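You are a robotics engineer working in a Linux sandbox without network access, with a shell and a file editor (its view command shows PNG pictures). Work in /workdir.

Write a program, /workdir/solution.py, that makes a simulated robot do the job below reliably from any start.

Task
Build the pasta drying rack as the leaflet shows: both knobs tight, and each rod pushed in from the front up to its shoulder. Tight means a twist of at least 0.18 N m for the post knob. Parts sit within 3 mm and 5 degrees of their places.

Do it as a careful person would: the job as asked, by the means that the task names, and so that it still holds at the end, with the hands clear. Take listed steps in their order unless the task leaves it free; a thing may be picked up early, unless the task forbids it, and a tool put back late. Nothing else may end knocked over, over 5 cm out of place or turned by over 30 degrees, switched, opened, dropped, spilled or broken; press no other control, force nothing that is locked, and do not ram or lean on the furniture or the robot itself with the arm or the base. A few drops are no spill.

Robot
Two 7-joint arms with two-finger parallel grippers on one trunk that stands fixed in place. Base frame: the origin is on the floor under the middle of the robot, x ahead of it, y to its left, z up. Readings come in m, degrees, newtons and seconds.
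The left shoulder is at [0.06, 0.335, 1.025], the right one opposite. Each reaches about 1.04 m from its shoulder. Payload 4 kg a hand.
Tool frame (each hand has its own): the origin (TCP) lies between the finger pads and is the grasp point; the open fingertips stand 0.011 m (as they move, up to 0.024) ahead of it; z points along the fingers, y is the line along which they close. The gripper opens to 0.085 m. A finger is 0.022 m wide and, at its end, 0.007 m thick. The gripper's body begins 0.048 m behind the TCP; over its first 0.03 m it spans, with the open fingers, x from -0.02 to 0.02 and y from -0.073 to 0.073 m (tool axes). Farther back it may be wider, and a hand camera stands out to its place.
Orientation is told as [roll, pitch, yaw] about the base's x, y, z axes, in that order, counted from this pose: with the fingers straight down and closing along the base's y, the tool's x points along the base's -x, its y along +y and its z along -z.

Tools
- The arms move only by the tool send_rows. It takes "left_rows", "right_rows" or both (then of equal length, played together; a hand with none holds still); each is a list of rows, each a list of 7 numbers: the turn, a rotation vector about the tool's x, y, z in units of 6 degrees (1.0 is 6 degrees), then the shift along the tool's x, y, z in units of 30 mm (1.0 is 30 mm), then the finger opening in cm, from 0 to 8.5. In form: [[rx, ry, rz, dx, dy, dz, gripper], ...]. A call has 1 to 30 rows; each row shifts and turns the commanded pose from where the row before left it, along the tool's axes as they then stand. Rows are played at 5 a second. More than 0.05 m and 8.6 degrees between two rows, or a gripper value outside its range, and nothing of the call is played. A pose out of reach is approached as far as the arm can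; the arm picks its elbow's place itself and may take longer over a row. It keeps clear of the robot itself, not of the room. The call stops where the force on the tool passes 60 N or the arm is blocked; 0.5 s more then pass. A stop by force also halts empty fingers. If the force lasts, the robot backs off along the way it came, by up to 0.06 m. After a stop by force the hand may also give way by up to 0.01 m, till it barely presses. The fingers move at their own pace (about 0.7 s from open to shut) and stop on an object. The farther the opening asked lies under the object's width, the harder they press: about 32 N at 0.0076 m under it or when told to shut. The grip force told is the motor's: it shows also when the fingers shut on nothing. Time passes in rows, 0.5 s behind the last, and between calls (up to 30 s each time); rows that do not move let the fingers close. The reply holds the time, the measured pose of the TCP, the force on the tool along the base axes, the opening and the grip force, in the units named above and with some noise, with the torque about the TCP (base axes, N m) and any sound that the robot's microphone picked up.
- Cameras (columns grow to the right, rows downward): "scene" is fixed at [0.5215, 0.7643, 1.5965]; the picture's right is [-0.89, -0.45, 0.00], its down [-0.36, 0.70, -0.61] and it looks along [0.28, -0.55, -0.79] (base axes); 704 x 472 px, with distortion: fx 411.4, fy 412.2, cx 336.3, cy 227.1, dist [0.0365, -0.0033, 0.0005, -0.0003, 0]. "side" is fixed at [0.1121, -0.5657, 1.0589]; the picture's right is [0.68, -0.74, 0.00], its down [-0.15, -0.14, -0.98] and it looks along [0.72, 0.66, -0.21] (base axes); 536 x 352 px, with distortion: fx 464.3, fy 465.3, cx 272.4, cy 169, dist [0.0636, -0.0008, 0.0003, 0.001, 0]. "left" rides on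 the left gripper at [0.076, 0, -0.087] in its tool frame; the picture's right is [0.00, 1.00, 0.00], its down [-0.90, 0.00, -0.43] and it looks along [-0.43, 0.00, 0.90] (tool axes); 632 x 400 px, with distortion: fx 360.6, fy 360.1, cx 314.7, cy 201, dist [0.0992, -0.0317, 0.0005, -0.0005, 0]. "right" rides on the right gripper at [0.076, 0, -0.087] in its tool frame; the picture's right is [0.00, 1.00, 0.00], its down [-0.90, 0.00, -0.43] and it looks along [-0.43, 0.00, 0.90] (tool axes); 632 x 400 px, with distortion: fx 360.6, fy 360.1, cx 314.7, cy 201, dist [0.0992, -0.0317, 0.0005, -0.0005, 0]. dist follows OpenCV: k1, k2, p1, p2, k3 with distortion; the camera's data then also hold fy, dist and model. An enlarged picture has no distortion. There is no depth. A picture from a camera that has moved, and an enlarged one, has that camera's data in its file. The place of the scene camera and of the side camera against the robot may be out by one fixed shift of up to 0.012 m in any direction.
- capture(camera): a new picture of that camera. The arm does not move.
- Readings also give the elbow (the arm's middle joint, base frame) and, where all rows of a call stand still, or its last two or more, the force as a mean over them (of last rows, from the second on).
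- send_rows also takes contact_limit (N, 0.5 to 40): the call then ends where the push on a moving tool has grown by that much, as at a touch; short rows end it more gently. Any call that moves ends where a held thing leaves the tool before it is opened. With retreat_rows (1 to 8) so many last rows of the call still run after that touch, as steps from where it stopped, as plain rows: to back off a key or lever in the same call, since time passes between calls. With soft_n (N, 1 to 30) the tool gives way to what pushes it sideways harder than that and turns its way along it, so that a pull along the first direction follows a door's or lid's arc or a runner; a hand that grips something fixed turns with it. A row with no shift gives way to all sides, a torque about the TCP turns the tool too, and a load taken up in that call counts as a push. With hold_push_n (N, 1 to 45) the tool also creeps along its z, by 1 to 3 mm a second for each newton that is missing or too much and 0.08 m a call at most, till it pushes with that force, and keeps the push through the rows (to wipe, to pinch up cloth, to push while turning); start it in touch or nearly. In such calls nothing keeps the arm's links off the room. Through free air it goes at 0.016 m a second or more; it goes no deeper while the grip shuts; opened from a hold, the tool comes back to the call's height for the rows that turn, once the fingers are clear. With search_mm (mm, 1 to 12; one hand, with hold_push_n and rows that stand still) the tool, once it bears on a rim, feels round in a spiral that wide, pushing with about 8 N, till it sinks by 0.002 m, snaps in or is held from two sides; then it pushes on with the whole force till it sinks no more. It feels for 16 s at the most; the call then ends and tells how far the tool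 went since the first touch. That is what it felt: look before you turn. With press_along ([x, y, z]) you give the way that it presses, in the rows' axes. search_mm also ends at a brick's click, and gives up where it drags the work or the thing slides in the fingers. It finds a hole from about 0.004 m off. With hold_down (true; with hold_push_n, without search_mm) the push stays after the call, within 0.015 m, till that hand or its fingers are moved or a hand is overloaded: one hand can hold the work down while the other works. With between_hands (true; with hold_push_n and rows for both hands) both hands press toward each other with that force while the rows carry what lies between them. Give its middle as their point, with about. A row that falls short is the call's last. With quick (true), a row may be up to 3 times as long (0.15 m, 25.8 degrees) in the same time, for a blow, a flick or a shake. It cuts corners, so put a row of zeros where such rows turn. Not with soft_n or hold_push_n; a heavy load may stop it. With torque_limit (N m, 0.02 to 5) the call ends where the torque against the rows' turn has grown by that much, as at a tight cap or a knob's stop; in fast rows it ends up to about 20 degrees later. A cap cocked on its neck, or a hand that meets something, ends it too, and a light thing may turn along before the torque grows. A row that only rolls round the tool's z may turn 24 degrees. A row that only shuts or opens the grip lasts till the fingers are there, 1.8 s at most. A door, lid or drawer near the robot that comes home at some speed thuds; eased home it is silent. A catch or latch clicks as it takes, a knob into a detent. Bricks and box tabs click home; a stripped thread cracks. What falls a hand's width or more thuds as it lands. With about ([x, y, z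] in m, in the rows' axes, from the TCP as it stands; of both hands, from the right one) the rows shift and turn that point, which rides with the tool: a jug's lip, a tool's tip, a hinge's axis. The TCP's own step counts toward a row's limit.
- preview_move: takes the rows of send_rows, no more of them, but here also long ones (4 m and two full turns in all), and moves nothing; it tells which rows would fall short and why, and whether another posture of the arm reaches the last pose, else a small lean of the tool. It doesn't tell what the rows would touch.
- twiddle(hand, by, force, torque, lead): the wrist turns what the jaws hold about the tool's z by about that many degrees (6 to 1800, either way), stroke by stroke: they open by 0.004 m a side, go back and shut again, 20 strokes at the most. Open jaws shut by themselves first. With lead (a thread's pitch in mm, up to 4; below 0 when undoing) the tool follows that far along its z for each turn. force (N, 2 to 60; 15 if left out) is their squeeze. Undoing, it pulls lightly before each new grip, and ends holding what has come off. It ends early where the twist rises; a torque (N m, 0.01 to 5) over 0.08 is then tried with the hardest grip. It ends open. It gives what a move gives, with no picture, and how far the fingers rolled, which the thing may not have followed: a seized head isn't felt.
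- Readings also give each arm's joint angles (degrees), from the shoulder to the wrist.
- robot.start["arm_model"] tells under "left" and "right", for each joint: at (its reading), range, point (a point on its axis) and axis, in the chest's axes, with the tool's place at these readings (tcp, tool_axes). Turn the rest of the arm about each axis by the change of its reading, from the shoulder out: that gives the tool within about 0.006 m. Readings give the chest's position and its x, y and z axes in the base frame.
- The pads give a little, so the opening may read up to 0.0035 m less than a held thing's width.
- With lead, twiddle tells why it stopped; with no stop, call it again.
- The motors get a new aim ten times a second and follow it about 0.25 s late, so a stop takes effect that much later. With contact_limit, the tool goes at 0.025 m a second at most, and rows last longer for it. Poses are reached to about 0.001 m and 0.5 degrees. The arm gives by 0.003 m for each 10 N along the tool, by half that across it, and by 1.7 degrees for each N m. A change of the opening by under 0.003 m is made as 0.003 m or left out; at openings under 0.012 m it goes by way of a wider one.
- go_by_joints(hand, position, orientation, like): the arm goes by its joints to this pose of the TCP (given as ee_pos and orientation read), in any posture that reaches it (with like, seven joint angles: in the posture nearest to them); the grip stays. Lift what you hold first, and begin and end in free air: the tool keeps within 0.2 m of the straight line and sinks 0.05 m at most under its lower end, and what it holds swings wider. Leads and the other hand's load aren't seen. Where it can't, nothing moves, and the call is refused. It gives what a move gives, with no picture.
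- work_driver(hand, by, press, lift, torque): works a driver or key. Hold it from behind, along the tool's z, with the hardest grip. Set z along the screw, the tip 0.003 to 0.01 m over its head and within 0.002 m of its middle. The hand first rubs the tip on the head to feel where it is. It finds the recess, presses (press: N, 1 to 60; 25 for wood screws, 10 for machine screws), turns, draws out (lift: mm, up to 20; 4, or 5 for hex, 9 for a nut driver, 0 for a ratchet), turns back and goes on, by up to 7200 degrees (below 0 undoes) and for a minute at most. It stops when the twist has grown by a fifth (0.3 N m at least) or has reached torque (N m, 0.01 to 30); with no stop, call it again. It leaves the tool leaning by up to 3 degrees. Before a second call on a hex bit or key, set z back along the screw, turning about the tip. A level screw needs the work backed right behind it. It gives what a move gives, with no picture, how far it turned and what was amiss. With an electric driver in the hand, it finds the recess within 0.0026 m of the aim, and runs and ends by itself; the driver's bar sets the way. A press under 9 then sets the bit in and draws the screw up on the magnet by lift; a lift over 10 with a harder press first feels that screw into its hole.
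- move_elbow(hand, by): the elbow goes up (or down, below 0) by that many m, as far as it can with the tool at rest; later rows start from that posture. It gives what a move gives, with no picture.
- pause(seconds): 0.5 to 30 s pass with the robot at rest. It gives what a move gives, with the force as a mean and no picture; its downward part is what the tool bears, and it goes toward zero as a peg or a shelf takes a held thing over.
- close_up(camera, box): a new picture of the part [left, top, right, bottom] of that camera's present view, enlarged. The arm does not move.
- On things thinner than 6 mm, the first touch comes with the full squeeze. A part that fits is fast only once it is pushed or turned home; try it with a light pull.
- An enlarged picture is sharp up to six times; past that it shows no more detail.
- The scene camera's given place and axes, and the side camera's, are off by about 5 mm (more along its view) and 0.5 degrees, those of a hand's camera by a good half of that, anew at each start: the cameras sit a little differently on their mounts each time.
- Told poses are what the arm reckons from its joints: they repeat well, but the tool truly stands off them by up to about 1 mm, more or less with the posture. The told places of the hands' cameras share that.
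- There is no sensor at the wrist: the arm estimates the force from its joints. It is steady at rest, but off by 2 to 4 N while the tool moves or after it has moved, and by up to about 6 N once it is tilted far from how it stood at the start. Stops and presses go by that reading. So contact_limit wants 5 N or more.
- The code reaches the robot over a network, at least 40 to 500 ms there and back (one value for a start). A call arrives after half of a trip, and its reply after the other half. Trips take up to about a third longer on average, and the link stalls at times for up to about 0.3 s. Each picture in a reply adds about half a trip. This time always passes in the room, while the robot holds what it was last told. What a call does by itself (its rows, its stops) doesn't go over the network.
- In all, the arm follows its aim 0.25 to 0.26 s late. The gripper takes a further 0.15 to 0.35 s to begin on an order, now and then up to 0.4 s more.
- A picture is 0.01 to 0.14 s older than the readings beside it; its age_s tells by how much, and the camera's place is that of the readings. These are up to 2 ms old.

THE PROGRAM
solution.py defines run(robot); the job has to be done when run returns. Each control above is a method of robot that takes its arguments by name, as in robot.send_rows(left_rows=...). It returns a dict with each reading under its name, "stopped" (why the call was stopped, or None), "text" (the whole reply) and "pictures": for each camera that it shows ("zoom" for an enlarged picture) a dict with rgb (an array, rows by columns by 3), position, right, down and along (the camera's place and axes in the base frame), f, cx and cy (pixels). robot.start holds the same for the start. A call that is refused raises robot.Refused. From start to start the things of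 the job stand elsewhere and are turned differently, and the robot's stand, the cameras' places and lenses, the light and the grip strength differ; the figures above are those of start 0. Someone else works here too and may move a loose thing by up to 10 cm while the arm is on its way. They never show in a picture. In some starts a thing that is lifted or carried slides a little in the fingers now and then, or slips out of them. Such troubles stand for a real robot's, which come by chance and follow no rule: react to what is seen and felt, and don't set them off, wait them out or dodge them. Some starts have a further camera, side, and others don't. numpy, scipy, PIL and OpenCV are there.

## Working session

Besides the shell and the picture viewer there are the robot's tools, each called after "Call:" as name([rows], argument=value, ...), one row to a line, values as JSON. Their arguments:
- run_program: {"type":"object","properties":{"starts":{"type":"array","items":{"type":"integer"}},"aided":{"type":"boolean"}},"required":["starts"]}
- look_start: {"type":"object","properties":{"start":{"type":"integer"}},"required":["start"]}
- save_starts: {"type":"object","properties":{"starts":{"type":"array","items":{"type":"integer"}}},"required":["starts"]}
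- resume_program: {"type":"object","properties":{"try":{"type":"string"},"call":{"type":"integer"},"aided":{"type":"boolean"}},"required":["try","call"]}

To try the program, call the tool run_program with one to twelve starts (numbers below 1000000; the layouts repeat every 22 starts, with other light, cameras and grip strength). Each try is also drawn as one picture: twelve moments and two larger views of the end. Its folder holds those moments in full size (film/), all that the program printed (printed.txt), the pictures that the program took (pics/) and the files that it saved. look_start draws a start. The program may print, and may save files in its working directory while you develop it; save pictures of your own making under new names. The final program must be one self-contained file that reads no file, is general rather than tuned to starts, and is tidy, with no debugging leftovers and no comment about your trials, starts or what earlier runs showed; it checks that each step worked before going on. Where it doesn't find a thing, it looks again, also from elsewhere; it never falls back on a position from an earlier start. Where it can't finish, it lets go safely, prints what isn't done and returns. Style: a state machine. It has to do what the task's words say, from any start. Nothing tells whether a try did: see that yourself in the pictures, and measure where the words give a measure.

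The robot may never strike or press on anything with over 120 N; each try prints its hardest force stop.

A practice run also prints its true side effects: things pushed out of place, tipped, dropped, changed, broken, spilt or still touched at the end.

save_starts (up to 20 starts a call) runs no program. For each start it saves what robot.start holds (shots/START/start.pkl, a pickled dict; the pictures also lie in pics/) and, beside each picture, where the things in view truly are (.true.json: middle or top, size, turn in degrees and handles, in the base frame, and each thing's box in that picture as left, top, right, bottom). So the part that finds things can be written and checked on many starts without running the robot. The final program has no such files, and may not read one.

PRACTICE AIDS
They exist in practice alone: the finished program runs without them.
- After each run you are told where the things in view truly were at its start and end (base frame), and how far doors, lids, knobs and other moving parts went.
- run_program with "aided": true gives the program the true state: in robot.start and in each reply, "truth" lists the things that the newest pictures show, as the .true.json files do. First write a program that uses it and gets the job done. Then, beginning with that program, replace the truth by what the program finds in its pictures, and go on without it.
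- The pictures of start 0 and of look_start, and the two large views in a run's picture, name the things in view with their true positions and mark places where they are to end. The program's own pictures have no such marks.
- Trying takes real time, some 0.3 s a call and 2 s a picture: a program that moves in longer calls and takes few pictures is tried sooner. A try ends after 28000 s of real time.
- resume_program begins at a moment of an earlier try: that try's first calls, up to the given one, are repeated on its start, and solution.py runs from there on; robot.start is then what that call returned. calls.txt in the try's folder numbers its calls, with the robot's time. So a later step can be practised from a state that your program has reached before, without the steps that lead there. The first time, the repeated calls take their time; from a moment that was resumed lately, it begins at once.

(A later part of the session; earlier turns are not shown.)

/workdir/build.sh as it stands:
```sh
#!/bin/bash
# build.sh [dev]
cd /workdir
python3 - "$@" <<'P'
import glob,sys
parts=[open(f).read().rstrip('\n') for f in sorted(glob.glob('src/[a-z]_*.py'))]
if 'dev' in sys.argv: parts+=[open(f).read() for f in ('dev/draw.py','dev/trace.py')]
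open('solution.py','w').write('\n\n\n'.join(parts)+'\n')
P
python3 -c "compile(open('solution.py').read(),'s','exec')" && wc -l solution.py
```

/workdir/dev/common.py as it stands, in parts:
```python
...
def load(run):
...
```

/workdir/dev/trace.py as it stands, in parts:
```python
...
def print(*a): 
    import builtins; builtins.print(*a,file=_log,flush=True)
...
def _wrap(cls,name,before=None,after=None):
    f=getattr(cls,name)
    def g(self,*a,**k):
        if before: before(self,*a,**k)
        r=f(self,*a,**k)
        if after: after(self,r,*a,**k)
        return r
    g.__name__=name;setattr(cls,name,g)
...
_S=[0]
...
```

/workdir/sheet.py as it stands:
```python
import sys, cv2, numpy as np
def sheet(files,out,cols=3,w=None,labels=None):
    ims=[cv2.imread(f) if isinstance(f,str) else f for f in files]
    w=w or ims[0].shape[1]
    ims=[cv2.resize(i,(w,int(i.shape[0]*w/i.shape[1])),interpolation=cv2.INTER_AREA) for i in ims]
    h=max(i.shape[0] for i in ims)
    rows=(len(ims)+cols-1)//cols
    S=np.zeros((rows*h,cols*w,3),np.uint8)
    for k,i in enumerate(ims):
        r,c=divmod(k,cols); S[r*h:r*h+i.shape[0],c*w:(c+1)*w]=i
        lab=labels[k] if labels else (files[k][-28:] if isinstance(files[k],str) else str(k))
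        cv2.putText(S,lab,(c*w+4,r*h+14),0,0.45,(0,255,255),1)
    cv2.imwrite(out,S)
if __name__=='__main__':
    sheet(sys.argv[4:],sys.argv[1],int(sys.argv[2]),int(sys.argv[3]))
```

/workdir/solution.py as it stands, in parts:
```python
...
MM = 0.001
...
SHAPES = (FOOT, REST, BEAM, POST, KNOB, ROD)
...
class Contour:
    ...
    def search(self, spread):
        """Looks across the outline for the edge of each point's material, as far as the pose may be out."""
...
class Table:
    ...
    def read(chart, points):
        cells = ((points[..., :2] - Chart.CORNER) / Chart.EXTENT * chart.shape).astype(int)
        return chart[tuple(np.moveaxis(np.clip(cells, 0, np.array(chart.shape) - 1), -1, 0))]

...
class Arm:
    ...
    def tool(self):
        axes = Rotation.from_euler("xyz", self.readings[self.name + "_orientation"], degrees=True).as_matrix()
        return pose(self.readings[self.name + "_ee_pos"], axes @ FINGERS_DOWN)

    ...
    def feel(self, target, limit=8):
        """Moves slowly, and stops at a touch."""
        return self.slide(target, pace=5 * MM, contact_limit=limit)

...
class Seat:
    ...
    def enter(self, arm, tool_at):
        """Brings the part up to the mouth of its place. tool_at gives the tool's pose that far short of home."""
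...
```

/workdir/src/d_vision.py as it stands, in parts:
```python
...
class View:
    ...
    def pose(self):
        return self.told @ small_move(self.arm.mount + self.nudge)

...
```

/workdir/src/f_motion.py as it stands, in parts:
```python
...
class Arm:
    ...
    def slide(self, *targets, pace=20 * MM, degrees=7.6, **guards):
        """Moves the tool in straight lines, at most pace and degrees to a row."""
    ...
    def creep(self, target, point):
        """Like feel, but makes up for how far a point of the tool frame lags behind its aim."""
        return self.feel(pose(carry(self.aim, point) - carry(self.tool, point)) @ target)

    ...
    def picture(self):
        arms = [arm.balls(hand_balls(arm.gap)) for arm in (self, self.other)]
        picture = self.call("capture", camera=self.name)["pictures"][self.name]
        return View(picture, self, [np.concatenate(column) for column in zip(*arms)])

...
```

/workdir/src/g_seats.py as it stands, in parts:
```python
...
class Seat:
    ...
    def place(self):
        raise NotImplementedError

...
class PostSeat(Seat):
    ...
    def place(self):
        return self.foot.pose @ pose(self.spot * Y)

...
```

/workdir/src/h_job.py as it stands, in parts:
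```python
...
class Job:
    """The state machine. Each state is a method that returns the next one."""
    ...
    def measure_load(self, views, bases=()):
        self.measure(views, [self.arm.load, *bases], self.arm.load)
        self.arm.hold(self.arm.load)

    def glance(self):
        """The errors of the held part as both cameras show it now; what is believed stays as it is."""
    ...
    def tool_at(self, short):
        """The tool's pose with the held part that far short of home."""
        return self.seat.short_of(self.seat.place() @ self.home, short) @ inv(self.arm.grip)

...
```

```bash
cd /workdir && cat src/h_job.py dev/trace.py dev/common.py dev/draw.py
```

```text
# ---------------------------------------------------------------- the job

# A way for an arm to take hold of a part.
Take = namedtuple("Take", "cost arm grasp way")

# Tool poses from which each hand looks over the table: ahead of and outward from its shoulder, heading, lean.
LOOKOUTS = ((0.44, -0.16, -25, 20), (0.66, -0.16, -10, 38), (0.66, 0.16, 10, 35), (0.44, 0.16, 0, 25))
MORE_LOOKOUTS = ((0.36, -0.05, 15, 25), (0.54, -0.3, -50, 30), (0.7, 0.0, 0, 50), (0.56, 0.08, 45, 30))


class Job:
    """The state machine. Each state is a method that returns the next one."""

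    PATIENCE = 7                                # troubles with one step before the job is given up

    def __init__(self, robot):
        readings = dict(robot.start)
        self.table = Table(min(readings["left_ee_pos"][2], readings["right_ee_pos"][2]) - 0.1)
        self.arms = left, right = [Arm(name, robot, readings, self.table) for name in ("left", "right")]
        left.other, right.other = right, left
        self.seats = []
        self.seat = self.arm = self.grasp = self.way = self.home = None
        self.troubles = 0

    def run(self):
        state = self.survey
        while state:
            try:
                state = state()
            except Trouble as trouble:
                print(f"{self.seat.name if self.seat else 'start'}: {trouble}")
                self.troubles += 1
                state = self.recover if self.troubles <= self.PATIENCE else self.finish

    # -- states

    def survey(self):
        """Finds the table and the parts, and measures how the cameras sit on the hands."""
        views = self.look_around(LOOKOUTS)
        self.table.parts.clear()
        self.table.find_top(views)
        views = self.find_missing(views)
        self.table.find_room(views)
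        foot = self.table.every(FOOT)[0]
        for arm in self.arms:
            views += arm.look_at(foot.middle, [foot], 0.3, 45, count=3)
            arm.park()
        self.table.calibrate(views)
        foot.pose = foot.like(turn(Z, np.degrees(np.arctan2(foot.middle[1], foot.middle[0])) / 2))
        self.seats = seats_of(foot)
        return self.choose

    def choose(self):
        seat = next((seat for seat in self.seats if not seat.done), None)
        if seat is not self.seat:
            self.seat, self.troubles = seat, 0
        if seat is None:
            return self.finish
        return self.verify if seat.part else self.pick

    def pick(self):
        """Takes a part for the seat from the table, after a look at it from close by."""
        parts = sorted(self.table.every(self.seat.shape, fitted=False),
                       key=lambda part: norm(part.middle - self.seat.place()[:3, 3]))
        for seat, part in itertools.product((self.seat, None), parts):
            take = self.best_take(part, seat)
            if take:
                break
        else:
            raise Trouble(f"the fingers cannot get round any {self.seat.shape.name}")
        arm = take.arm
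        arm.begin(take.way)
        arm.fingers(WIDE_OPEN)
        before = part.pose
        self.refresh([arm.picture()], part)
        distance, angle = apart(part.pose, before)
        if distance > 4 * MM or angle > 3:
            return self.pick
        self.close_on(part, take, part.pose @ inv(before) @ take.way.path)
        arm.slide(pose(12 * MM * Z) @ arm.aim, pace=4 * MM)
        arm.slide(pose(50 * MM * Z) @ arm.aim)
        return self.bring

    def bring(self):
        """Carries the part to just short of its place, if the hand can put it in as it holds it."""
        arm, seat = self.arm, self.seat
        self.way = seat.way(arm, inv(arm.grip), self.grasp.opening, arm.load, haste=0.2)
        if self.way is None:
            return self.regrasp
        arm.begin(self.way)
        self.home = inv(seat.place()) @ seat.short_of(self.way.path[0] @ arm.grip, -seat.errors(arm.load)[0])
        self.home[:3, 3] = 0
        arm.feel(self.tool_at(seat.depth + HOVER))
        return self.line_up

    def regrasp(self):
        """Hands the part over, or lays it down, so that it can be taken in a way that serves."""
        if self.arm.load.shape is BEAM and self.hand_over():
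            return self.bring
        self.put_down(self.seat)
        return self.pick

    def line_up(self):
        """Measures the hovering part against its place."""
        arm, seat, part = self.arm, self.seat, self.arm.load
        views = arm.other.look_at(seat.marks(), [part] + seat.bases(), *seat.viewing, count=2,
                                  avoid=arm.sweep(self.way))
        if not views:
            raise Trouble("the other hand finds no place to watch from")
        self.measure_load(views + [arm.picture()], seat.bases())
        distance, angle = apart(self.tool_at(seat.depth + HOVER), arm.tool)
        return self.insert if distance < 6 * MM and angle < 3 else self.bring

    def insert(self):
        arm, seat, part = self.arm, self.seat, self.arm.load
        try:
            seat.drive(arm, self.tool_at, self.glance)
        except Trouble:
            if arm.load:
                arm.slide(seat.short_of(arm.aim, seat.depth + HOVER - seat.errors(part)[0]), pace=5 * MM)
            raise
        seat.part, part.fitted = part, True
        if seat.shape is KNOB:
            arm.load = None
            self.screw(720)
        else:
            arm.let_go(self.grasp.opening)
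        arm.slide(backed(arm.aim, 50 * MM), pace=10 * MM)
        return self.verify

    def verify(self):
        """Looks whether the part sits in its place."""
        seat, part = self.seat, self.seat.part
        views = [arm.picture() for arm in self.arms]
        self.measure(views, [part] + seat.bases())
        part.pose = part.like(seat.place())
        if seat.shape is KNOB and not self.tight:
            return self.tighten
        if not seat.is_home(part):
            raise Trouble("it is not home")
        seat.done, self.tight = True, False
        return self.choose

    tight = False

    def tighten(self):
        seat, knob = self.seat, self.seat.part
        takes = [Take(way.cost + grasp.cost, arm, grasp, way) for arm in self.arms for grasp in KNOB.grasps[:8:2]
                 for way in [seat.way(arm, grasp.tool, grasp.opening, knob)] if way]
        if not takes:
            raise Trouble("no hand reaches the knob")
        _, self.arm, self.grasp, self.way = min(takes, key=lambda take: take.cost)
        self.arm.begin(self.way)
        self.arm.fingers(self.grasp.opening)
        start = self.way.path[1] @ inv(self.grasp.tool)
        if not self.arm.feel(pose(knob.pose[:3, 3], start[:3, :3]) @ self.grasp.tool):
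            raise Trouble("the fingers met something beside the knob")
        self.tight = self.screw(min(900, max(seat.errors(knob)[0], 0) / THREAD_LEAD * 360 + 500))
        self.arm.slide(backed(self.arm.aim, 50 * MM), pace=10 * MM)
        return self.verify

    def recover(self):
        if self.arm and self.arm.load:
            return self.bring
        for arm in self.arms:
            arm.park()
        if not self.seats:
            return self.survey
        self.refresh(self.look_around(LOOKOUTS))
        return self.choose

    def finish(self):
        for arm in self.arms:
            try:
                arm.park()
            except Trouble as trouble:
                print(trouble)
        undone = [seat.name for seat in self.seats if not seat.done]
        print("Not done: " + ", ".join(undone) if undone or not self.seats else "The rack is built.")

    # -- looking

    def look_around(self, lookouts):
        views = []
        for arm in self.arms:
            side = arm.linkage.side
            for ahead, outward, heading, lean in lookouts:
                arm.travel(leaning(arm.linkage.shoulder + (ahead, side * outward, 0.1), side * heading, lean))
                arm.fingers(WIDE_OPEN)
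                views.append(arm.picture())
        return views

    def find_missing(self, views):
        self.table.find_missing(views)
        if self.table.missing():
            views = views + self.look_around(MORE_LOOKOUTS)
            self.table.find_missing(views, raised=(0, 15, 30))
        if self.table.missing():
            raise Trouble("not found: " + ", ".join(shape.name for shape in self.table.missing()))
        return views

    def refresh(self, views, wanted=None):
        """Brings the loose parts up to date with the views, and looks for those that are gone."""
        table = self.table
        loose = [part for part in table.parts if not part.fitted and part.shape is not FOOT and (
            part is wanted or sum(len(Contour(view, part, table.parts).points) for view in views) > 25)]
        support = fit(views, {part: LYING_LEEWAY for part in loose}, table.parts)
        gone = [part for part in loose if support[part] < SEEN - 0.15]
        for part in gone:
            table.parts.remove(part)
        if wanted in gone:
            raise Trouble(f"the {wanted.shape.name} is no longer where it was")
        if wanted is None:
            self.find_missing(views)

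    def measure(self, views, parts, held=None):
        leeways = {part: HELD_LEEWAY if part is held else FITTED_LEEWAY[part.shape] for part in parts}
        before = [part.pose for part in parts]
        support = fit(views, leeways, self.table.parts)
        worst = min(parts, key=support.get)
        if support[worst] < SEEN - 0.15:
            for part, frame in zip(parts, before):
                part.pose = frame
            raise Trouble(f"the {worst.shape.name} is not seen where it should be")

    def measure_load(self, views, bases=()):
        self.measure(views, [self.arm.load, *bases], self.arm.load)
        self.arm.hold(self.arm.load)

    def glance(self):
        """The errors of the held part as both cameras show it now; what is believed stays as it is."""
        parts = [self.arm.load] + self.seat.bases()
        views = [arm.picture() for arm in self.arms]
        before = [part.pose for part in parts]
        self.measure(views, parts, self.arm.load)
        errors = self.seat.errors(self.arm.load)
        for part, frame in zip(parts, before):
            part.pose = frame
        return errors

    # -- handling

    def tool_at(self, short):
        """The tool's pose with the held part that far short of home."""
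        return self.seat.short_of(self.seat.place() @ self.home, short) @ inv(self.arm.grip)

    def best_take(self, part, seat, arms=None, avoid=None, endings=None):
        """The easiest way to take a part from above (or, with avoid, from a hand) so that it can go to the seat."""
        best, endings = None, {} if endings is None else endings
        grasps = sorted(enumerate(part.shape.grasps), key=lambda pair: pair[1].cost)
        for (k, grasp), arm in itertools.product(grasps, arms or self.arms):
            if best and best.cost < grasp.cost + 0.3 or seat and not grasp.final:
                continue
            tools = part.pose @ part.shape.symmetries @ grasp.tool
            across = tools[:, :3, 1]
            away = -tools[:, :3, 2] if avoid else unit(Z - across[:, 2:] * across)
            paths = np.repeat(tools[:, None], 4, axis=1)
            paths[..., :3, 3] += np.array([75, 35, 15, 0])[:, None] * MM * away[:, None]
            way = arm.best_way(paths, hand_balls(grasp.opening), 0 if avoid else 4 * np.abs(across[:, 2]), avoid=avoid)
            if way and seat and (arm, k) not in endings:
                ending = seat.way(arm, grasp.tool, grasp.opening, part)
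                endings[arm, k] = ending.cost if ending else np.inf
            cost = grasp.cost + way.cost + (endings[arm, k] if seat else 0) if way else np.inf
            if cost < (best.cost if best else np.inf):
                best = Take(cost, arm, grasp, way)
        return best

    def close_on(self, part, take, path):
        """Follows the path to a part and grips it."""
        arm, grasp = take.arm, take.grasp
        arm.fingers(grasp.opening)
        arm.slide(path[1])
        if not arm.creep(path[-1], (0, 0, 0)) and apart(arm.tool, path[-1])[0] > 3 * MM:
            arm.slide(path[0])
            raise Trouble(f"the fingers met something beside the {part.shape.name}")
        arm.fingers(0.0)
        if abs(arm.gap - grasp.width + MM) > 3 * MM:
            arm.fingers(grasp.opening)
            arm.slide(path[0])
            raise Trouble(f"the fingers did not get the {part.shape.name}")
        part.pose = arm.tool @ inv(grasp.tool)
        arm.hold(part)
        self.arm, self.grasp = arm, grasp

    def hand_over(self):
        giver, part, endings = self.arm, self.arm.load, {}
        spots = np.array(list(itertools.product(np.arange(0.5, 0.8, 0.05), (-0.05, 0.05, 0.15), (0.15, 0.34))))
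        spots = spots[self.table.read(self.table.inside, spots) > 0.06]
        frames = np.array([pose(spot + self.table.height * Z) @ turn(Z, heading) @ stance @ symmetry
                           for spot in spots for heading in (60, 90, 120)
                           for stance in part.shape.stances for symmetry in part.shape.symmetries])
        tools = frames @ inv(giver.grip)
        paths = np.stack([tools, backed(tools, 50 * MM)], axis=1)
        for way in itertools.islice(giver.ways(paths, giver.body(), 3 * frames[:, 2, 3], [part], 30 * MM), 60):
            part.pose = frames[way.index]
            take = self.best_take(part, self.seat, [giver.other], giver.linkage.balls(
                way.postures, hand_balls(self.grasp.opening)), endings)
            part.pose = giver.tool @ giver.grip
            if take:
                giver.other.park()
                giver.begin(way)
                take.arm.fingers(take.grasp.opening)
                take.arm.begin(take.way)
                self.measure_load([arm.picture() for arm in self.arms])
                opening = self.grasp.opening
                self.close_on(part, take, part.pose @ inv(frames[way.index]) @ take.way.path)
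                giver.let_go(opening)
                giver.slide(backed(giver.aim, 50 * MM))
                giver.park()
                return True
        return False

    def put_down(self, seat=None):
        """Lays the held part on a free spot of the table; with a seat, so that it can be taken for that one."""
        arm, part, table, endings = self.arm, self.arm.load, self.table, {}
        shape = part.shape
        frames = np.array([pose((x, y, table.height)) @ turn(Z, heading) @ stance
                           for x in np.arange(0.45, 0.85, 0.04) for y in np.arange(-0.5, 0.6, 0.05)
                           for heading in range(0, 360, 30) for stance in shape.stances[:2]])
        centres = shape.balls[:, :3] @ np.swapaxes(frames[:, :3, :3], 1, 2) + frames[:, None, :3, 3]
        gaps = np.min([other.distance(centres) for other in table.parts if other is not part]
                      + [table.read(table.room, centres), table.read(table.inside, centres) + 0.07], axis=(0, 2))
        frames = frames[(gaps > 0.045) & (table.read(table.inside, centres.mean(axis=1)) > 0.06)]
        for frame in sorted(frames, key=lambda frame: norm(carry(frame, shape.middle) - part.middle * (0.8, 0.8, 1))):
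            tools = frame @ shape.symmetries @ inv(arm.grip)
            paths = np.stack([pose(up * MM * Z) @ tools for up in (70, 20, 2)], axis=1)
            way = arm.best_way(paths, hand_balls(self.grasp.opening), 4 * np.abs(tools[:, 2, 1]), [part])
            part.pose = frame
            serves = way and way.cost < 3 and (seat is None or self.best_take(part, seat, endings=endings))
            part.pose = arm.tool @ arm.grip
            if serves:
                arm.begin(way)
                arm.feel(pose(-3 * MM * Z) @ way.path[-1], limit=6)
                arm.let_go(self.grasp.opening)
                part.pose = frame
                arm.slide(way.path[0])
                return
        raise Trouble(f"there is no spot to lay the {shape.name} down")

    def screw(self, degrees):
        """Turns the knob between the fingers by about that much. Tells whether it has become tight.

        The studs are too far off for an upright hand, so the leaning hand swings round the stud, stroke by
        stroke. The pads slide on the knob at about twice the twist asked for, which spares the thread.
        """
        arm, seat, knob = self.arm, self.seat, self.seat.part
        arc = seat.ARCS[self.way.index // len(KNOB.symmetries)]
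        start, axis, left = arm.aim, knob.pose[:3, 3], max(seat.errors(knob)[0], 0)
        first_posture, firm = arm.posture, 0
        for _ in range(int(np.ceil(degrees / arc))):
            sink = min(left, THREAD_LEAD * arc / 360)
            stroke = [pose(-share * sink * Z) @ turn(Z, -share * arc, axis) @ start
                      for share in np.linspace(0, 1, int(np.ceil(arc / 7.5)) + 1)]
            arm.fingers(0.0)
            if abs(arm.gap - self.grasp.width) > 3 * MM:
                break
            went = arm.slide(*stroke[1:])
            left, start = left - sink, pose(-sink * Z) @ start
            firm = firm + 1 if went and left < 0.8 * MM and self.resists(axis) else 0
            arm.fingers(self.grasp.opening)
            if firm == 2 or not went or not arm.slide(*stroke[-2:0:-1], start):
                break
            if np.abs(arm.posture - first_posture).max() > 45:
                break
        arm.fingers(self.grasp.opening)
        knob.pose = seat.short_of(seat.place(), left)
        return firm == 2

    def resists(self, axis):
        """Whether the knob at once puts up more than the twist asked for, several times in a row."""
        arm, rest = self.arm, self.arm.aim
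        for _ in range(3):
            arm.fingers(self.grasp.opening)
            arm.slide(rest)
            arm.fingers(0.0)
            if arm.slide(turn(Z, -3.5, axis) @ rest, degrees=0.5, torque_limit=0.22):
                return False
        return True


def run(robot):
    Job(robot).run()
# ---- development tracing (not part of the final program)
import time as _time, pickle as _pickle, traceback as _tb
np.set_printoptions(precision=1,suppress=True,linewidth=200)
_log=open('log.txt','w');_J=[None];_N=[0]
def print(*a): 
    import builtins; builtins.print(*a,file=_log,flush=True)
def _now(): return _J[0].arms[0].readings['time_s']
def _wrap(cls,name,before=None,after=None):
    f=getattr(cls,name)
    def g(self,*a,**k):
        if before: before(self,*a,**k)
        r=f(self,*a,**k)
        if after: after(self,r,*a,**k)
        return r
    g.__name__=name;setattr(cls,name,g)
class _P(_pickle.Pickler):
    def persistent_id(s,o):
        if isinstance(o,Shape): return o.name
        if _J[0] and o is _J[0].arms[0].robot: return 'robot'
        if isinstance(o,type) and globals().get(o.__name__) is o and o.__name__!='Rotation': return 'class '+o.__name__
def _dump(o,f):
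    with open(f,'wb') as h: _P(h).dump(o)
_S=[0]
def _state(name):
    def b(self):
        _J[0]=self;_S[0]+=1;print(f'[{_now():.0f}s cpu {_time.process_time():.0f}] #{_S[0]} == {name} {self.seat.name if self.seat else ""}')
        for k in ('pictures','truth'): self.arms[0].readings.pop(k,None)
        t=self.table;big=t.inside,t.room
        if t.room is not None and not os.path.exists('maps.pkl'): _pickle.dump([x.astype('f2') for x in big],open('maps.pkl','wb'))
        t.inside=t.room=None
        try:_dump((name,self),f's{_S[0]}.pkl')
        except Exception as e: print('no dump',e)
        t.inside,t.room=big
    _wrap(Job,name,b)
import os
for _n in 'survey pick bring regrasp line_up insert verify tighten recover finish turn_rack inspect push_home'.split():
    if hasattr(Job,_n): _state(_n)
def _called(self,r,control,**k):
    ex=[l for l in r['text'].split('\n') if l and not l.startswith(('left_','right_','chest','time_s','left joints','right joints'))]
    if ex and control!='capture' and 'torque_limit' not in k: print('    !',self.name,control,[e[:170] for e in ex],r.get(self.name+'_ft_force'))
    if control=='go_by_joints':
        d=np.array(r[self.name+'_joint angles'])-k['like']
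        if np.abs(d).max()>15: print('    posture off',self.name,np.array(k['like']).round(),d.round())
    if control=='capture': _N[0]+=1
_wrap(Arm,'call',after=_called)
def _pic(self,v): v.n=_N[0]
_wrap(Arm,'picture',after=_pic)
_wrap(Arm,'begin',lambda s,w:print('    begin',s.name,f'cost {w.cost:.2f} idx {w.index}',w.postures[0].round(),w.path[0][:3,3]*1000))
_wrap(Job,'close_on',lambda s,p,t,path:print('    take',t.arm.name,f'cost {t.cost:.2f} at',t.grasp.tool[:3,3]*1000,'z',t.grasp.tool[:3,2].round(2)*10,'open',round(t.grasp.opening*1000)),lambda s,r,p,t,path:print('    gap',t.arm.gap,t.arm.readings[t.arm.name+'_grasp_force']))
_wrap(Job,'glance',after=lambda s,r:print('    glance',np.array(r)*(1000,1000,1)))
_wrap(Job,'resists',after=lambda s,r,*a:print('    resists',r))
_wrap(Job,'screw',after=lambda s,r,*a:print('    screwed',a,r,s.arm.posture))
_wrap(Seat,'is_home',after=lambda s,r,p:print('    home',s.name,r,np.array(s.errors(p))*(1000,1000,1)))
_fit=fit;_F=[0]
def fit(views,leeways,others,mounts=False):
    b={p:p.pose for p in leeways};nud=[v.nudge for v in views];r=_fit(views,leeways,others,mounts)
    import sys
    if sys._getframe(1).f_code.co_name not in('candidates',):
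        _F[0]+=1
        def d(p):
            six=difference(p.pose,b[p]);return f'{p.shape.name} {r[p]:.2f} {(p.middle-carry(b[p],p.shape.middle))*1000} {np.degrees(six[3:])}' if len(leeways)<4 else f'{p.shape.name} {r[p]:.2f}/{norm(six[:3])*1000:.1f}'
        print(f'    fit{_F[0]}',' | '.join(d(p) for p in leeways))
        if len(views)<=4:
            ims=[overlay(v,list(leeways),others,k=1) for v in views];cv2.imwrite(f'fit{_F[0]}.jpg',np.hstack(ims))
            _dump(([(dict(rgb=v.rgb.astype('u1'),f=v.focal[0],fy=v.focal[1],cx=v.centre[0],cy=v.centre[1],dist=v.distortion,position=v.told[:3,3],right=v.told[:3,0],down=v.told[:3,1],along=v.told[:3,2]),v.arm.mount,v.arm.table_tint,v.arm_range.astype('f2')) for v in views],leeways,b,list(others)),f'fit{_F[0]}.pkl')
    return r
_run=run
def run(robot):
    try: _run(robot)
    except Exception: print(_tb.format_exc());raise
import pickle,sys,time,glob
for _f in sorted(glob.glob('/workdir/src/[a-z]_*.py')): exec(compile(open(_f).read(),_f,'exec'))
sys.path.insert(0,'/workdir')
from sheet import sheet
np.set_printoptions(precision=2,suppress=True,linewidth=170)
exec(open('/workdir/dev/draw.py').read())
TRUTH=pickle.load(open('/workdir/truth_all.pkl','rb'))
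S0=pickle.load(open('/workdir/shots/0/start.pkl','rb'))
class FA:
    def __init__(s,h): s.name=h;s.mount=np.zeros(6);s.table_tint=np.zeros(3);s.K=Linkage(S0['arm_model'][h],pose(S0['chest position'],np.array(S0['chest axes']).T))
def tool_of(L,h): return pose(L[h+'_ee_pos'],Rotation.from_euler('xyz',L[h+'_orientation'],degrees=True).as_matrix()@np.diag([-1,1,-1]))
def load(run):
    D=pickle.load(open(f'/workdir/runs/{run}/d.pkl','rb'));A={h:FA(h) for h in('left','right')};V=[]
    for d in D:
        L=d['last'];cs=[];rs=[]
        for h in A:
            q=L[h+'_joint angles'];c,r=A[h].K.balls(q,hand_balls(L[h+'_finger_gap']));cs.append(c[0]+tool_of(L,h)[:3,3]-A[h].K.forward(q)[0][:3,3]);rs.append(r)
        v=View(d['pic'],A[d['h']],(np.vstack(cs),np.concatenate(rs)));v.tag=d['tag'];V.append(v)
    return A,V
def overlay(view,parts,others=None,k=2,box=None):
    I=cv2.resize(view.rgb[...,::-1].astype(np.uint8),None,fx=k,fy=k,interpolation=cv2.INTER_CUBIC)
    for p in parts:
        c=Contour(view,p,parts if others is None else others)
        if len(c.points)<1: continue
        c.search(np.zeros(6))
        for u,s in zip(c.pixels(),c.support()):
            cv2.circle(I,tuple((((u+.5)*k-.5)*16).astype(int)),16,(0,255,0) if s>.5 else (0,255,255) if s>.2 else (255,0,255),-1,cv2.LINE_AA,4)
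    if box is not None: I=I[box[1]*k:box[3]*k,box[0]*k:box[2]*k]
    return I
```

```bash
cd /workdir && cat runs/020_start8/log.txt | cut -c1-260 | head -120; ls runs/020_start8; tail -30 runs/020_start8/calls.txt | cut -c1-200
```

```text
[0s cpu 0] #1 == survey 
    fit1 foot 0.94/2.1 | rod rest 0.75/2.5 | beam 0.80/2.9 | post 0.90/2.4 | post 0.89/2.0 | knob 0.84/3.4 | knob 0.79/3.7 | rod 0.90/3.3 | rod 0.90/3.1 | rod 0.89/3.3 | rod 0.90/3.1 | rod 0.91/3.2 | rod 0.86/3.0
    fit2 foot 0.94/0.3 | rod rest 0.75/0.3 | beam 0.80/0.3 | post 0.90/0.3 | post 0.89/0.4 | knob 0.84/0.3 | knob 0.79/0.3 | rod 0.90/0.3 | rod 0.90/0.4 | rod 0.90/0.3 | rod 0.90/0.4 | rod 0.91/0.3 | rod 0.86/0.3
[105s cpu 24] #2 == pick right post
    begin left cost 0.12 idx 0 [ -3.  62. -11.  44.   6.  93. -11.] [629.8 311.5 843.2]
    fit3 beam 0.41/0.5 | post 0.94/0.8 | post 0.87/0.9 | knob 0.75/1.0
    take left cost 0.61 at [ 16.7   0.  111.1] z [-9.4  0.  -3.4] open 40
    gap 0.0239 24.9
[125s cpu 24] #3 == bring right post
    begin left cost 0.47 idx 1 [  0.  70. -43.  54. -37.  54. 101.] [ 663.3 -133.8  945.6]
[134s cpu 24] #4 == line_up right post
    fit4 post 0.91 [-0.3  0.  -0.2] [0.2 0.2 0.8] | foot 0.88 [ 0.4  0.1 -0.6] [-0.  -0.2 -0. ]
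[157s cpu 26] #5 == insert right post
[165s cpu 26] #6 == verify right post
    fit5 post 0.90 [-1.8 -0.6 -0.3] [ 0.  -1.  -1.1] | foot 0.93 [ 0.1 -0.4 -0.1] [-0.  -0.1  0. ]
    home right post True [0.3 0.9 0.9]
[165s cpu 26] #7 == pick left post
    begin left cost 0.03 idx 0 [-10.  53. -12.  65.  11.  82.   0.] [565.5 385.2 842.5]
    fit6 beam 0.87 [ 0.4 -0.   0.3] [-0.2 -0.   0.1] | post 0.94 [ 0.2 -0.7  0.9] [ 0.  -0.1 -0. ]
    take left cost 0.52 at [ 16.7   0.  111.1] z [-9.4  0.  -3.4] open 40
    gap 0.0239 25.3
[184s cpu 26] #8 == bring left post
    begin left cost 0.47 idx 1 [-20.  69. -32.  52. -39.  80. 111.] [687.4 144.9 945. ]
[193s cpu 26] #9 == line_up left post
    fit7 post 0.90 [0.5 0.5 1. ] [-0.1 -0.2 -0.4] | foot 0.93 [-0.2 -0.1  0. ] [-0.2 -0.3 -0.1]
[205s cpu 27] #10 == insert left post
[213s cpu 27] #11 == verify left post
    fit8 post 0.92 [-0.9 -0.6 -0.5] [ 0.2 -0.5 -0.2] | foot 0.97 [-0.2 -0.2  0.1] [ 0.  -0.1 -0. ]
    home left post True [0.  0.4 0.5]
[213s cpu 27] #12 == pick beam
    begin right cost 0.41 idx 0 [ 61.  65.  -0.  51.  52.  51. -91.] [599.9 250.4 842.4]
    fit9 beam 0.96 [-2.  -1.1  1.4] [-0.  -0.1  0. ]
    take right cost 0.98 at [ 12.9   0.  -12.9] z [-7.1  0.   7.1] open 46
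    gap 0.0299 24.4
[241s cpu 27] #13 == bring beam
    begin right cost 0.47 idx 0 [ -2.  44. -27.  56. -26.  68.  77.] [ 669.2  -23.8 1067.9]
[255s cpu 28] #14 == line_up beam
    fit10 beam 0.84 [ 0.5  2.3 -2.3] [-0.2  0.  -0.1] | post 0.86 [0.2 0.2 0.2] [-0.1  0.   0.3] | post 0.80 [ 0.2  1.1 -0.1] [ 0.1 -0.3  3.5]
[279s cpu 29] #15 == insert beam
    fit11 beam 0.97 [-0.1  0.4  0.4] [ 0.1 -0.1  0. ] | post 0.82 [ 0.1  0.  -0.3] [ 0.1  0.  -0.4] | post 0.84 [ 0.5  0.6 -0.3] [-0.1  0.2  0.1]
    glance [29.2  0.7  0.2]
    ! right send_rows ["stopped in row 5 (right hand): the force on the tool changed by as much as was asked; the commanded pose now lies on the row's line, as far along as the tool got"] [-1.5, -1.1, 1.0]
[289s cpu 29] #16 == verify beam
    fit12 beam 0.95 [-0.2  0.2  0.1] [3.8 0.5 0. ] | post 0.86 [-0.  -0.1 -0.4] [ 0.1 -0.  -0.8] | post 0.83 [ 0.4  0.3 -0.3] [0.  0.2 0. ]
    home beam False [18.9  0.5  4.1]
beam: it is not home
[289s cpu 30] #17 == recover beam
    fit13 rod rest 0.75/0.3 | knob 0.90/1.0 | knob 0.84/0.6 | rod 0.90/0.3 | rod 0.90/0.2 | rod 0.90/0.4 | rod 0.89/0.3 | rod 0.92/0.3 | rod 0.87/0.3
[326s cpu 32] #18 == verify beam
    fit14 beam 0.00 [0. 0. 0.] [0. 0. 0.] | post 0.77 [-0.6  0.2 -0. ] [-0.  -0.  -0.3] | post 0.56 [-0.6 -0.3 -0. ] [-0.   0.1  0.2]
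beam: the beam is not seen where it should be
[326s cpu 32] #19 == recover beam
    fit15 rod rest 0.75/0.3 | knob 0.90/0.1 | knob 0.85/0.3 | rod 0.90/0.2 | rod 0.92/0.3 | rod 0.89/0.2 | rod 0.89/0.2 | rod 0.90/0.2 | rod 0.90/0.2
[352s cpu 34] #20 == verify beam
    fit16 beam 0.00 [0. 0. 0.] [0. 0. 0.] | post 0.79 [-0.6  0.2 -0. ] [-0.  -0.  -0.1] | post 0.61 [-0.6 -0.2 -0. ] [-0.   0.1 -0. ]
beam: the beam is not seen where it should be
[352s cpu 34] #21 == recover beam
    fit17 rod rest 0.76/0.1 | knob 0.89/0.2 | knob 0.86/0.2 | rod 0.90/0.3 | rod 0.91/0.1 | rod 0.89/0.4 | rod 0.90/0.2 | rod 0.90/0.2 | rod 0.88/0.2
[377s cpu 36] #22 == verify beam
    fit18 beam 0.00 [0. 0. 0.] [0. 0. 0.] | post 0.77 [-0.5  0.2 -0. ] [-0.  -0.  -0.3] | post 0.62 [-0.6 -0.2  0. ] [-0.1  0.1 -0. ]
beam: the beam is not seen where it should be
[377s cpu 36] #23 == recover beam
    fit19 rod rest 0.75/0.1 | knob 0.90/0.2 | knob 0.85/0.1 | rod 0.90/0.2 | rod 0.91/0.2 | rod 0.90/0.2 | rod 0.90/0.3 | rod 0.89/0.2 | rod 0.88/0.1
[403s cpu 38] #24 == verify beam
    fit20 beam 0.00 [0. 0. 0.] [0. 0. 0.] | post 0.77 [-0.4  0.2 -0. ] [-0.  -0.  -0.2] | post 0.66 [-0.7 -0.2 -0. ] [-0.   0.1 -0.2]
beam: the beam is not seen where it should be
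[403s cpu 38] #25 == recover beam
    fit21 rod rest 0.75/0.3 | knob 0.90/0.2 | knob 0.86/0.1 | rod 0.89/0.2 | rod 0.90/0.3 | rod 0.90/0.3 | rod 0.90/0.2 | rod 0.90/0.2 | rod 0.89/0.1
[429s cpu 40] #26 == verify beam
    fit22 beam 0.00 [0. 0. 0.] [0. 0. 0.] | post 0.79 [-0.5  0.3 -0. ] [ 0.   0.  -0.6] | post 0.55 [-0.7 -0.3 -0. ] [-0.   0.   0.2]
beam: the beam is not seen where it should be
[429s cpu 40] #27 == recover beam
    fit23 rod rest 0.74/0.1 | knob 0.90/0.1 | knob 0.86/0.1 | rod 0.90/0.2 | rod 0.91/0.1 | rod 0.90/0.2 | rod 0.90/0.1 | rod 0.90/0.2 | rod 0.88/0.0
[457s cpu 42] #28 == verify beam
    fit24 beam 0.00 [0. 0. 0.] [0. 0. 0.] | post 0.77 [-0.3  0.1 -0. ] [-0.  -0.  -0.1] | post 0.61 [-0.8 -0.3 -0. ] [-0.   0.   0.1]
beam: the beam is not seen where it should be
[457s cpu 42] #29 == recover beam
    fit25 rod rest 0.75/0.2 | knob 0.90/0.2 | knob 0.84/0.2 | rod 0.90/0.1 | rod 0.92/0.0 | rod 0.90/0.2 | rod 0.89/0.1 | rod 0.91/0.1 | rod 0.90/0.1
[484s cpu 44] #30 == verify beam
    fit26 beam 0.00 [0. 0. 0.] [0. 0. 0.] | post 0.79 [-0.6  0.2 -0. ] [-0. -0.  0.] | post 0.65 [-0.7 -0.2 -0. ] [-0.   0.1 -0.3]
beam: the beam is not seen where it should be
[484s cpu 45] #31 == finish beam
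Not done: beam, right knob, left knob, rod 1, rod 2, rod 3, rod 4, rod 5, rod 6
calls.txt
film
film.png
fit10.jpg
fit10.pkl
fit11.jpg
fit11.pkl
fit12.jpg
fit12.pkl
fit14.jpg
fit14.pkl
fit16.jpg
fit16.pkl
fit18.jpg
fit18.pkl
fit20.jpg
fit20.pkl
fit22.jpg
fit22.pkl
fit24.jpg
fit24.pkl
fit26.jpg
fit26.pkl
fit3.jpg
fit3.pkl
fit4.jpg
fit4.pkl
fit5.jpg
fit5.pkl
fit6.jpg
fit6.pkl
fit7.jpg
fit7.pkl
fit8.jpg
fit8.pkl
fit9.jpg
fit9.pkl
log.txt
maps.pkl
pics
printed.txt
s1.pkl
s10.pkl
s11.pkl
s12.pkl
s13.pkl
s14.pkl
s15.pkl
s16.pkl
s17.pkl
s18.pkl
s19.pkl
s2.pkl
s20.pkl
s21.pkl
s22.pkl
s23.pkl
s24.pkl
s25.pkl
s26.pkl
s27.pkl
s28.pkl
s29.pkl
s3.pkl
s30.pkl
s31.pkl
s4.pkl
s5.pkl
s6.pkl
s7.pkl
s8.pkl
s9.pkl
solution.py
242 450.4 s go_by_joints
243 450.5 s capture
244 453.5 s go_by_joints
245 453.7 s capture
246 456.7 s go_by_joints
247 456.8 s capture
248 458.8 s capture
249 459.0 s capture
250 461.4 s go_by_joints
251 462.8 s go_by_joints
252 465.3 s go_by_joints
253 465.5 s capture
254 467.4 s go_by_joints
255 467.6 s capture
256 470.6 s go_by_joints
257 470.7 s capture
258 473.0 s go_by_joints
259 473.1 s capture
260 475.8 s go_by_joints
261 475.9 s capture
262 478.0 s go_by_joints
263 478.2 s capture
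264 481.2 s go_by_joints
265 481.3 s capture
266 483.7 s go_by_joints
267 483.8 s capture
268 485.8 s capture
269 486.1 s capture
270 488.6 s go_by_joints
271 490.7 s go_by_joints
```

View /workdir/start0/pics/000_scene.png

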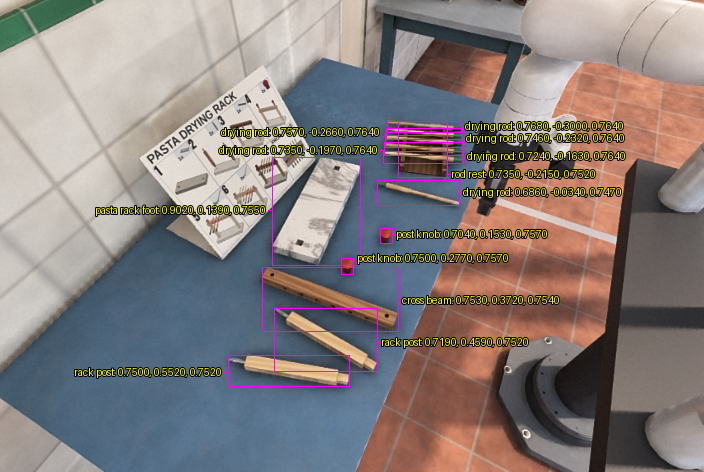

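View /workdir/runs/020_start8/fit12.jpg

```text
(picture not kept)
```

```bash
cd /workdir && sed -n 95,125p runs/020_start8/calls.txt; ls runs; cat runs/020_start8/printed.txt | head -30
```

```text
95 231.9 s go_by_joints
96 232.0 s capture
97 233.7 s send_rows
98 234.7 s send_rows
99 236.8 s send_rows
100 238.2 s send_rows
101 239.7 s send_rows
102 241.1 s send_rows
103 243.9 s go_by_joints
104 248.0 s go_by_joints
105 253.2 s go_by_joints
106 255.0 s send_rows
107 260.9 s go_by_joints
108 262.4 s send_rows
109 262.5 s capture
110 265.7 s go_by_joints
111 270.5 s go_by_joints
112 275.4 s go_by_joints
113 279.2 s go_by_joints
114 279.3 s capture
115 279.6 s capture
116 280.8 s send_rows
117 281.7 s send_rows
118 282.5 s send_rows
119 283.8 s send_rows
120 283.9 s capture
121 284.2 s capture
122 286.2 s send_rows
123 287.4 s send_rows
124 289.2 s send_rows
125 289.4 s capture
003_start0
005_start8
006_start8
007_start8
008_start8
009_start8
010_start8
011_start0
012_start1
013_start8
015_start8
016_start8
017_start8
018_start8
019_start0
019_start15
019_start20
019_start3
019_start4
019_start5
020_start8
```

```bash
cd /workdir && python3 - <<'E'
s=open('dev/trace.py').read()
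s=s.replace("_J=[None];_N=[0]","_J=[None];_N=[0];_C=[0]")
s=s.replace("#{_S[0]} == {name}","#{_S[0]} call {_C[0]} == {name}")
s=s.replace("_wrap(Arm,'call',after=_called)","def _count(self,*a,**k): _C[0]+=1\n_wrap(Arm,'call',_count,after=_called)")
s+='''
class _U(_pickle.Unpickler):
    def persistent_load(s,i):
        if i=='robot': return s.robot
        if i.startswith('class '): return globals()[i[6:]]
        return next(x for x in SHAPES if x.name==i)
def _load(robot,blob,maps):
    import io
    u=_U(io.BytesIO(blob));u.robot=robot;name,job=u.load()
    job.table.inside,job.table.room=[m.astype(float) for m in _pickle.loads(maps)]
    if robot is not None: job.arms[0].readings.update({k:v for k,v in robot.start.items() if k.startswith(('left_','right_','time'))})
    _J[0]=job;return name,job
'''
open('dev/trace.py','w').write(s)
open('resume.py','w').write('''#!/usr/bin/env python3
# resume.py RUN STATE [experiment.py]  -> solution.py ; prints the call number
import sys,os,re,zlib,base64
run,n=sys.argv[1],int(sys.argv[2]);os.system('/workdir/build.sh dev >/dev/null')
d=f'/workdir/runs/{run}/';m=re.search(rf'#{n} call (\\d+) (.*)',open(d+'log.txt').read())
call=int(m.group(1)) if m else -1
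enc=lambda f:base64.b64encode(zlib.compress(open(d+f,'rb').read())).decode()
s=open('/workdir/solution.py').read()+f"""
import zlib,base64
_B=[zlib.decompress(base64.b64decode(x)) for x in ({enc(f's{n}.pkl')!r},{enc('maps.pkl')!r})]
def experiment(job,name): job.run(getattr(job,name))
"""+(open(sys.argv[3]).read() if len(sys.argv)>3 else '')+f"""
def _run(robot):
    _C[0]={call};_S[0]={n-1}
    name,job=_load(robot,*_B);experiment(job,name)
"""
open('/workdir/solution.py','w').write(s);print('try',run,'call',call,m and m.group(2))
''')
E
chmod +x resume.py
python3 - <<'E'
s=open('/workdir/src/h_job.py').read()
s=s.replace("""    def run(self):
        state = self.survey
        while state:""","""    def run(self, state):
        while state:""").replace("    Job(robot).run()","    job = Job(robot)\n    job.run(job.survey)")
open('/workdir/src/h_job.py','w').write(s)
E
cat > dev/x1.py <<'E'
def T(job,names):
    for t in job.arms[0].readings.get('truth',[]) or []:
        if any(n in str(t.get('name')) for n in names): print('      truth',{k:v for k,v in t.items() if k not in('box','size','boxes')})
def experiment(job,name):
    arm,seat=job.arm,job.seat
    lead=seat.enter(arm,job.tool_at)
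    for d in range(0,41,2):
        ok=arm.feel(job.tool_at(seat.depth-d*MM))
        r=arm.call('pause',seconds=0.5)
        print(d,ok,'F',r[arm.name+'_ft_force'],r[arm.name+'_torque'],'lag',(arm.tool[:3,3]-arm.aim[:3,3])*1000)
        g=job.glance()
        if d in(0,10,12,14): T(job,['beam','rack post'])
        if g[2]>2.5: break
E
./resume.py 020_start8 15 dev/x1.py
```

```text
try 020_start8 call -1 None
```

Call:
resume_program(try="020_start8", call=115, aided=true)

```text
start 8: the program ran to its end; ended at 342 s after 87 calls; force stops 0; side effects: pr beam is still touched; picture: runs/021_start8/film.png
truly, at the start (base frame, m): pasta rack foot middle [0.67, -0.011, 0.755], turned -95.0 degrees; rack post middle [0.622, 0.309, 0.752], turned -84.0 degrees; rack post middle [0.559, 0.384, 0.752], turned -93.0 degrees; cross beam middle [0.612, 0.251, 0.754], turned 0.0 degrees; drying rod middle [0.524, -0.234, 0.764], turned -90.0 degrees; drying rod middle [0.525, -0.27, 0.764], turned -90.0 degrees; drying rod middle [0.525, -0.306, 0.764], turned -90.0 degrees; drying rod middle [0.525, -0.342, 0.764], turned -90.0 degrees; drying rod middle [0.525, -0.378, 0.764], turned -90.0 degrees; drying rod middle [0.594, -0.526, 0.747], turned 140.0 degrees; post knob middle [0.549, 0.13, 0.757], turned -117.0 degrees; post knob middle [0.51, 0.029, 0.757], turned 5.0 degrees; rod rest middle [0.52, -0.323, 0.752], turned -90.0 degrees; leaflet middle [0.921, 0.059, 0.873], turned -99.0 degrees
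truly, at the end (base frame, m): pasta rack foot middle [0.67, -0.011, 0.755], turned -95.0 degrees; rack post middle [0.658, -0.15, 0.873], turned 174.0 degrees; rack post middle [0.682, 0.128, 0.873], turned 175.0 degrees; cross beam middle [0.67, -0.01, 0.974], turned 85.0 degrees; drying rod middle [0.524, -0.234, 0.764], turned -90.0 degrees; drying rod middle [0.525, -0.27, 0.764], turned -90.0 degrees; drying rod middle [0.525, -0.306, 0.764], turned -90.0 degrees; drying rod middle [0.525, -0.342, 0.764], turned -90.0 degrees; drying rod middle [0.525, -0.378, 0.764], turned -90.0 degrees; drying rod middle [0.594, -0.526, 0.747], turned 140.0 degrees; post knob middle [0.549, 0.13, 0.757], turned -117.0 degrees; post knob middle [0.51, 0.029, 0.757], turned 5.0 degrees; leaflet middle [0.921, 0.059, 0.873], turned -99.0 degrees; rod rest middle [0.52, -0.323, 0.752], turned -90.0 degrees
```

```bash
cd /workdir && grep -v '^    fit' runs/021_start8/log.txt | cut -c1-220
```

```text
0 True F [-1.0, -1.2, -2.4] [0.03, -0.45, 0.17] lag [-0.1  0.2  0.4]
    glance [40.   0.8  0.2]
      truth {'name': 'rack post', 'centre': [0.658, -0.15, 0.873], 'yaw': 174.0, 'tilt': 0, 'foot_top_z': [0.748, 0.999]}
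      truth {'name': 'rack post', 'centre': [0.682, 0.128, 0.873], 'yaw': 175.0, 'tilt': 0, 'foot_top_z': [0.748, 0.999]}
      truth {'name': 'cross beam', 'centre': [0.67, -0.01, 1.013], 'yaw': 85.0, 'tilt': 0, 'foot_top_z': [0.999, 1.027]}
2 True F [-0.7, -0.3, -0.6] [-0.11, -0.37, 0.15] lag [-0.8  0.2  0.1]
    glance [37.6  1.2  0.2]
4 True F [-1.0, -0.2, -1.2] [-0.03, -0.29, 0.19] lag [-0.7  0.2  0.5]
    glance [36.2  1.2  0.2]
6 True F [-0.3, -0.7, -0.8] [0.04, -0.3, 0.2] lag [-0.5  0.7  0.6]
    glance [34.2  1.2  0.2]
8 True F [-2.1, -0.4, -0.7] [-0.08, -0.44, -0.05] lag [-0.2 -0.5  0.3]
    glance [31.9  0.7  0.2]
10 True F [-1.8, 0.2, 0.4] [-0.28, -0.5, -0.01] lag [ 0.  -0.2  0.7]
    glance [30.4  0.6  0.1]
      truth {'name': 'rack post', 'centre': [0.658, -0.15, 0.873], 'yaw': 174.0, 'tilt': 0, 'foot_top_z': [0.748, 0.999]}
      truth {'name': 'rack post', 'centre': [0.682, 0.128, 0.873], 'yaw': 175.0, 'tilt': 0, 'foot_top_z': [0.748, 0.999]}
      truth {'name': 'cross beam', 'centre': [0.67, -0.011, 1.004], 'yaw': 85.0, 'tilt': 0, 'foot_top_z': [0.989, 1.018]}
12 True F [-0.7, 0.8, 0.9] [-0.42, -0.38, 0.16] lag [0.1 0.1 0.6]
    glance [28.3  0.5  0.2]
      truth {'name': 'rack post', 'centre': [0.658, -0.15, 0.873], 'yaw': 174.0, 'tilt': 0, 'foot_top_z': [0.748, 0.999]}
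      truth {'name': 'rack post', 'centre': [0.682, 0.128, 0.873], 'yaw': 175.0, 'tilt': 0, 'foot_top_z': [0.748, 0.999]}
      truth {'name': 'cross beam', 'centre': [0.67, -0.011, 1.001], 'yaw': 85.0, 'tilt': 0, 'foot_top_z': [0.987, 1.016]}
14 True F [0.4, -1.0, -0.5] [-0.06, -0.32, 0.12] lag [-0.9  0.1  0.4]
    glance [26.1  1.4  0.2]
      truth {'name': 'rack post', 'centre': [0.658, -0.15, 0.874], 'yaw': 174.0, 'tilt': 0, 'foot_top_z': [0.748, 0.999]}
      truth {'name': 'rack post', 'centre': [0.682, 0.128, 0.873], 'yaw': 175.0, 'tilt': 0, 'foot_top_z': [0.748, 0.999]}
      truth {'name': 'cross beam', 'centre': [0.669, -0.011, 0.999], 'yaw': 85.0, 'tilt': 0, 'foot_top_z': [0.985, 1.013]}
16 True F [-0.9, -1.1, -0.2] [-0.02, -0.41, 0.11] lag [-0.7  0.1  0.7]
    glance [24.2  1.3  0.2]
18 True F [-0.8, -1.5, -1.3] [0.13, -0.55, 0.23] lag [-0.6  0.2  0.6]
    glance [22.7  1.2  0.2]
20 True F [0.3, -1.3, 0.0] [0.01, -0.36, 0.28] lag [-0.6  0.3  0.5]
    glance [20.2  1.2  0.2]
22 True F [-0.5, -0.3, 0.6] [-0.3, -0.48, 0.17] lag [-0.6  0.3  0.9]
    glance [18.7  1.2  0.2]
24 True F [0.6, 0.0, 0.3] [-0.17, -0.22, 0.37] lag [-1.  -0.3  0.4]
    glance [16.   1.2  0.1]
26 True F [-0.1, 0.1, -0.9] [-0.1, -0.16, 0.23] lag [-1.  -0.1  1. ]
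    glance [14.7  1.2  0.1]
28 True F [-0.4, -1.3, -0.3] [0.0, -0.28, 0.19] lag [-0.8 -0.1  0.9]
    glance [12.5  0.8  0.2]
30 True F [-0.1, -1.5, 0.1] [-0.17, -0.32, 0.22] lag [-0.5  0.1  0.9]
    glance [10.6  0.7  0.2]
32 True F [-1.4, -0.6, -0.6] [-0.14, -0.33, 0.14] lag [-0.3  0.3  0.5]
    glance [8.5 0.4 0.3]
34 True F [-0.8, -1.0, -0.5] [0.05, -0.26, 0.14] lag [-0.7  0.2  0.4]
    glance [6.5 0.3 0.2]
36 True F [-0.1, -2.6, -0.8] [0.17, -0.14, 0.21] lag [-0.7  0.3  0.9]
    glance [5.1 0.7 0.3]
38 True F [0.1, -1.3, -1.5] [0.09, -0.19, 0.25] lag [-0.5  0.4  0.7]
    glance [3.1 0.7 0.4]
40 True F [0.0, -1.2, 2.8] [-0.06, -0.23, 0.18] lag [-0.3  0.4  1.1]
    glance [1.5 0.9 0.4]
```

```bash
cd /workdir && cat > dev/x1.py <<'E'
def experiment(job,name):
    arm,seat=job.arm,job.seat
    lead=seat.enter(arm,job.tool_at)
    arm.creep(job.tool_at(seat.depth-11*MM),lead)
    P=seat.place()
    for pace,off in [(5,(0,0)),(2,(0,0)),(5,(0,1.5)),(5,(0,-1.5)),(5,(1.5,0)),(5,(-1.5,0)),(2,(0,3)),(2,(0,-3)),(2,(3,0)),(2,(-3,0)),(5,(0,3)),(5,(0,-3)),(5,(3,0)),(5,(-3,0))]:
        sh=pose((off[0]*P[:3,1]+off[1]*P[:3,2])*MM)
        arm.slide(sh@job.tool_at(seat.depth-9*MM),pace=2*MM)
        ok=arm.slide(sh@job.tool_at(2*MM),pace=pace*MM,contact_limit=8)
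        r=arm.call('pause',seconds=0.5)
        print(pace,off,ok,'F',r[arm.name+'_ft_force'],r[arm.name+'_torque'],'lag',(arm.tool[:3,3]-arm.aim[:3,3])*1000)
        g=job.glance()
        if g[2]>1.2:
            job.measure_load([a.picture() for a in job.arms])
        arm.slide(job.tool_at(seat.depth-9*MM),pace=2*MM)
        g=job.glance()
E
./resume.py 020_start8 15 dev/x1.py
```

```text
try 020_start8 call -1 None
```

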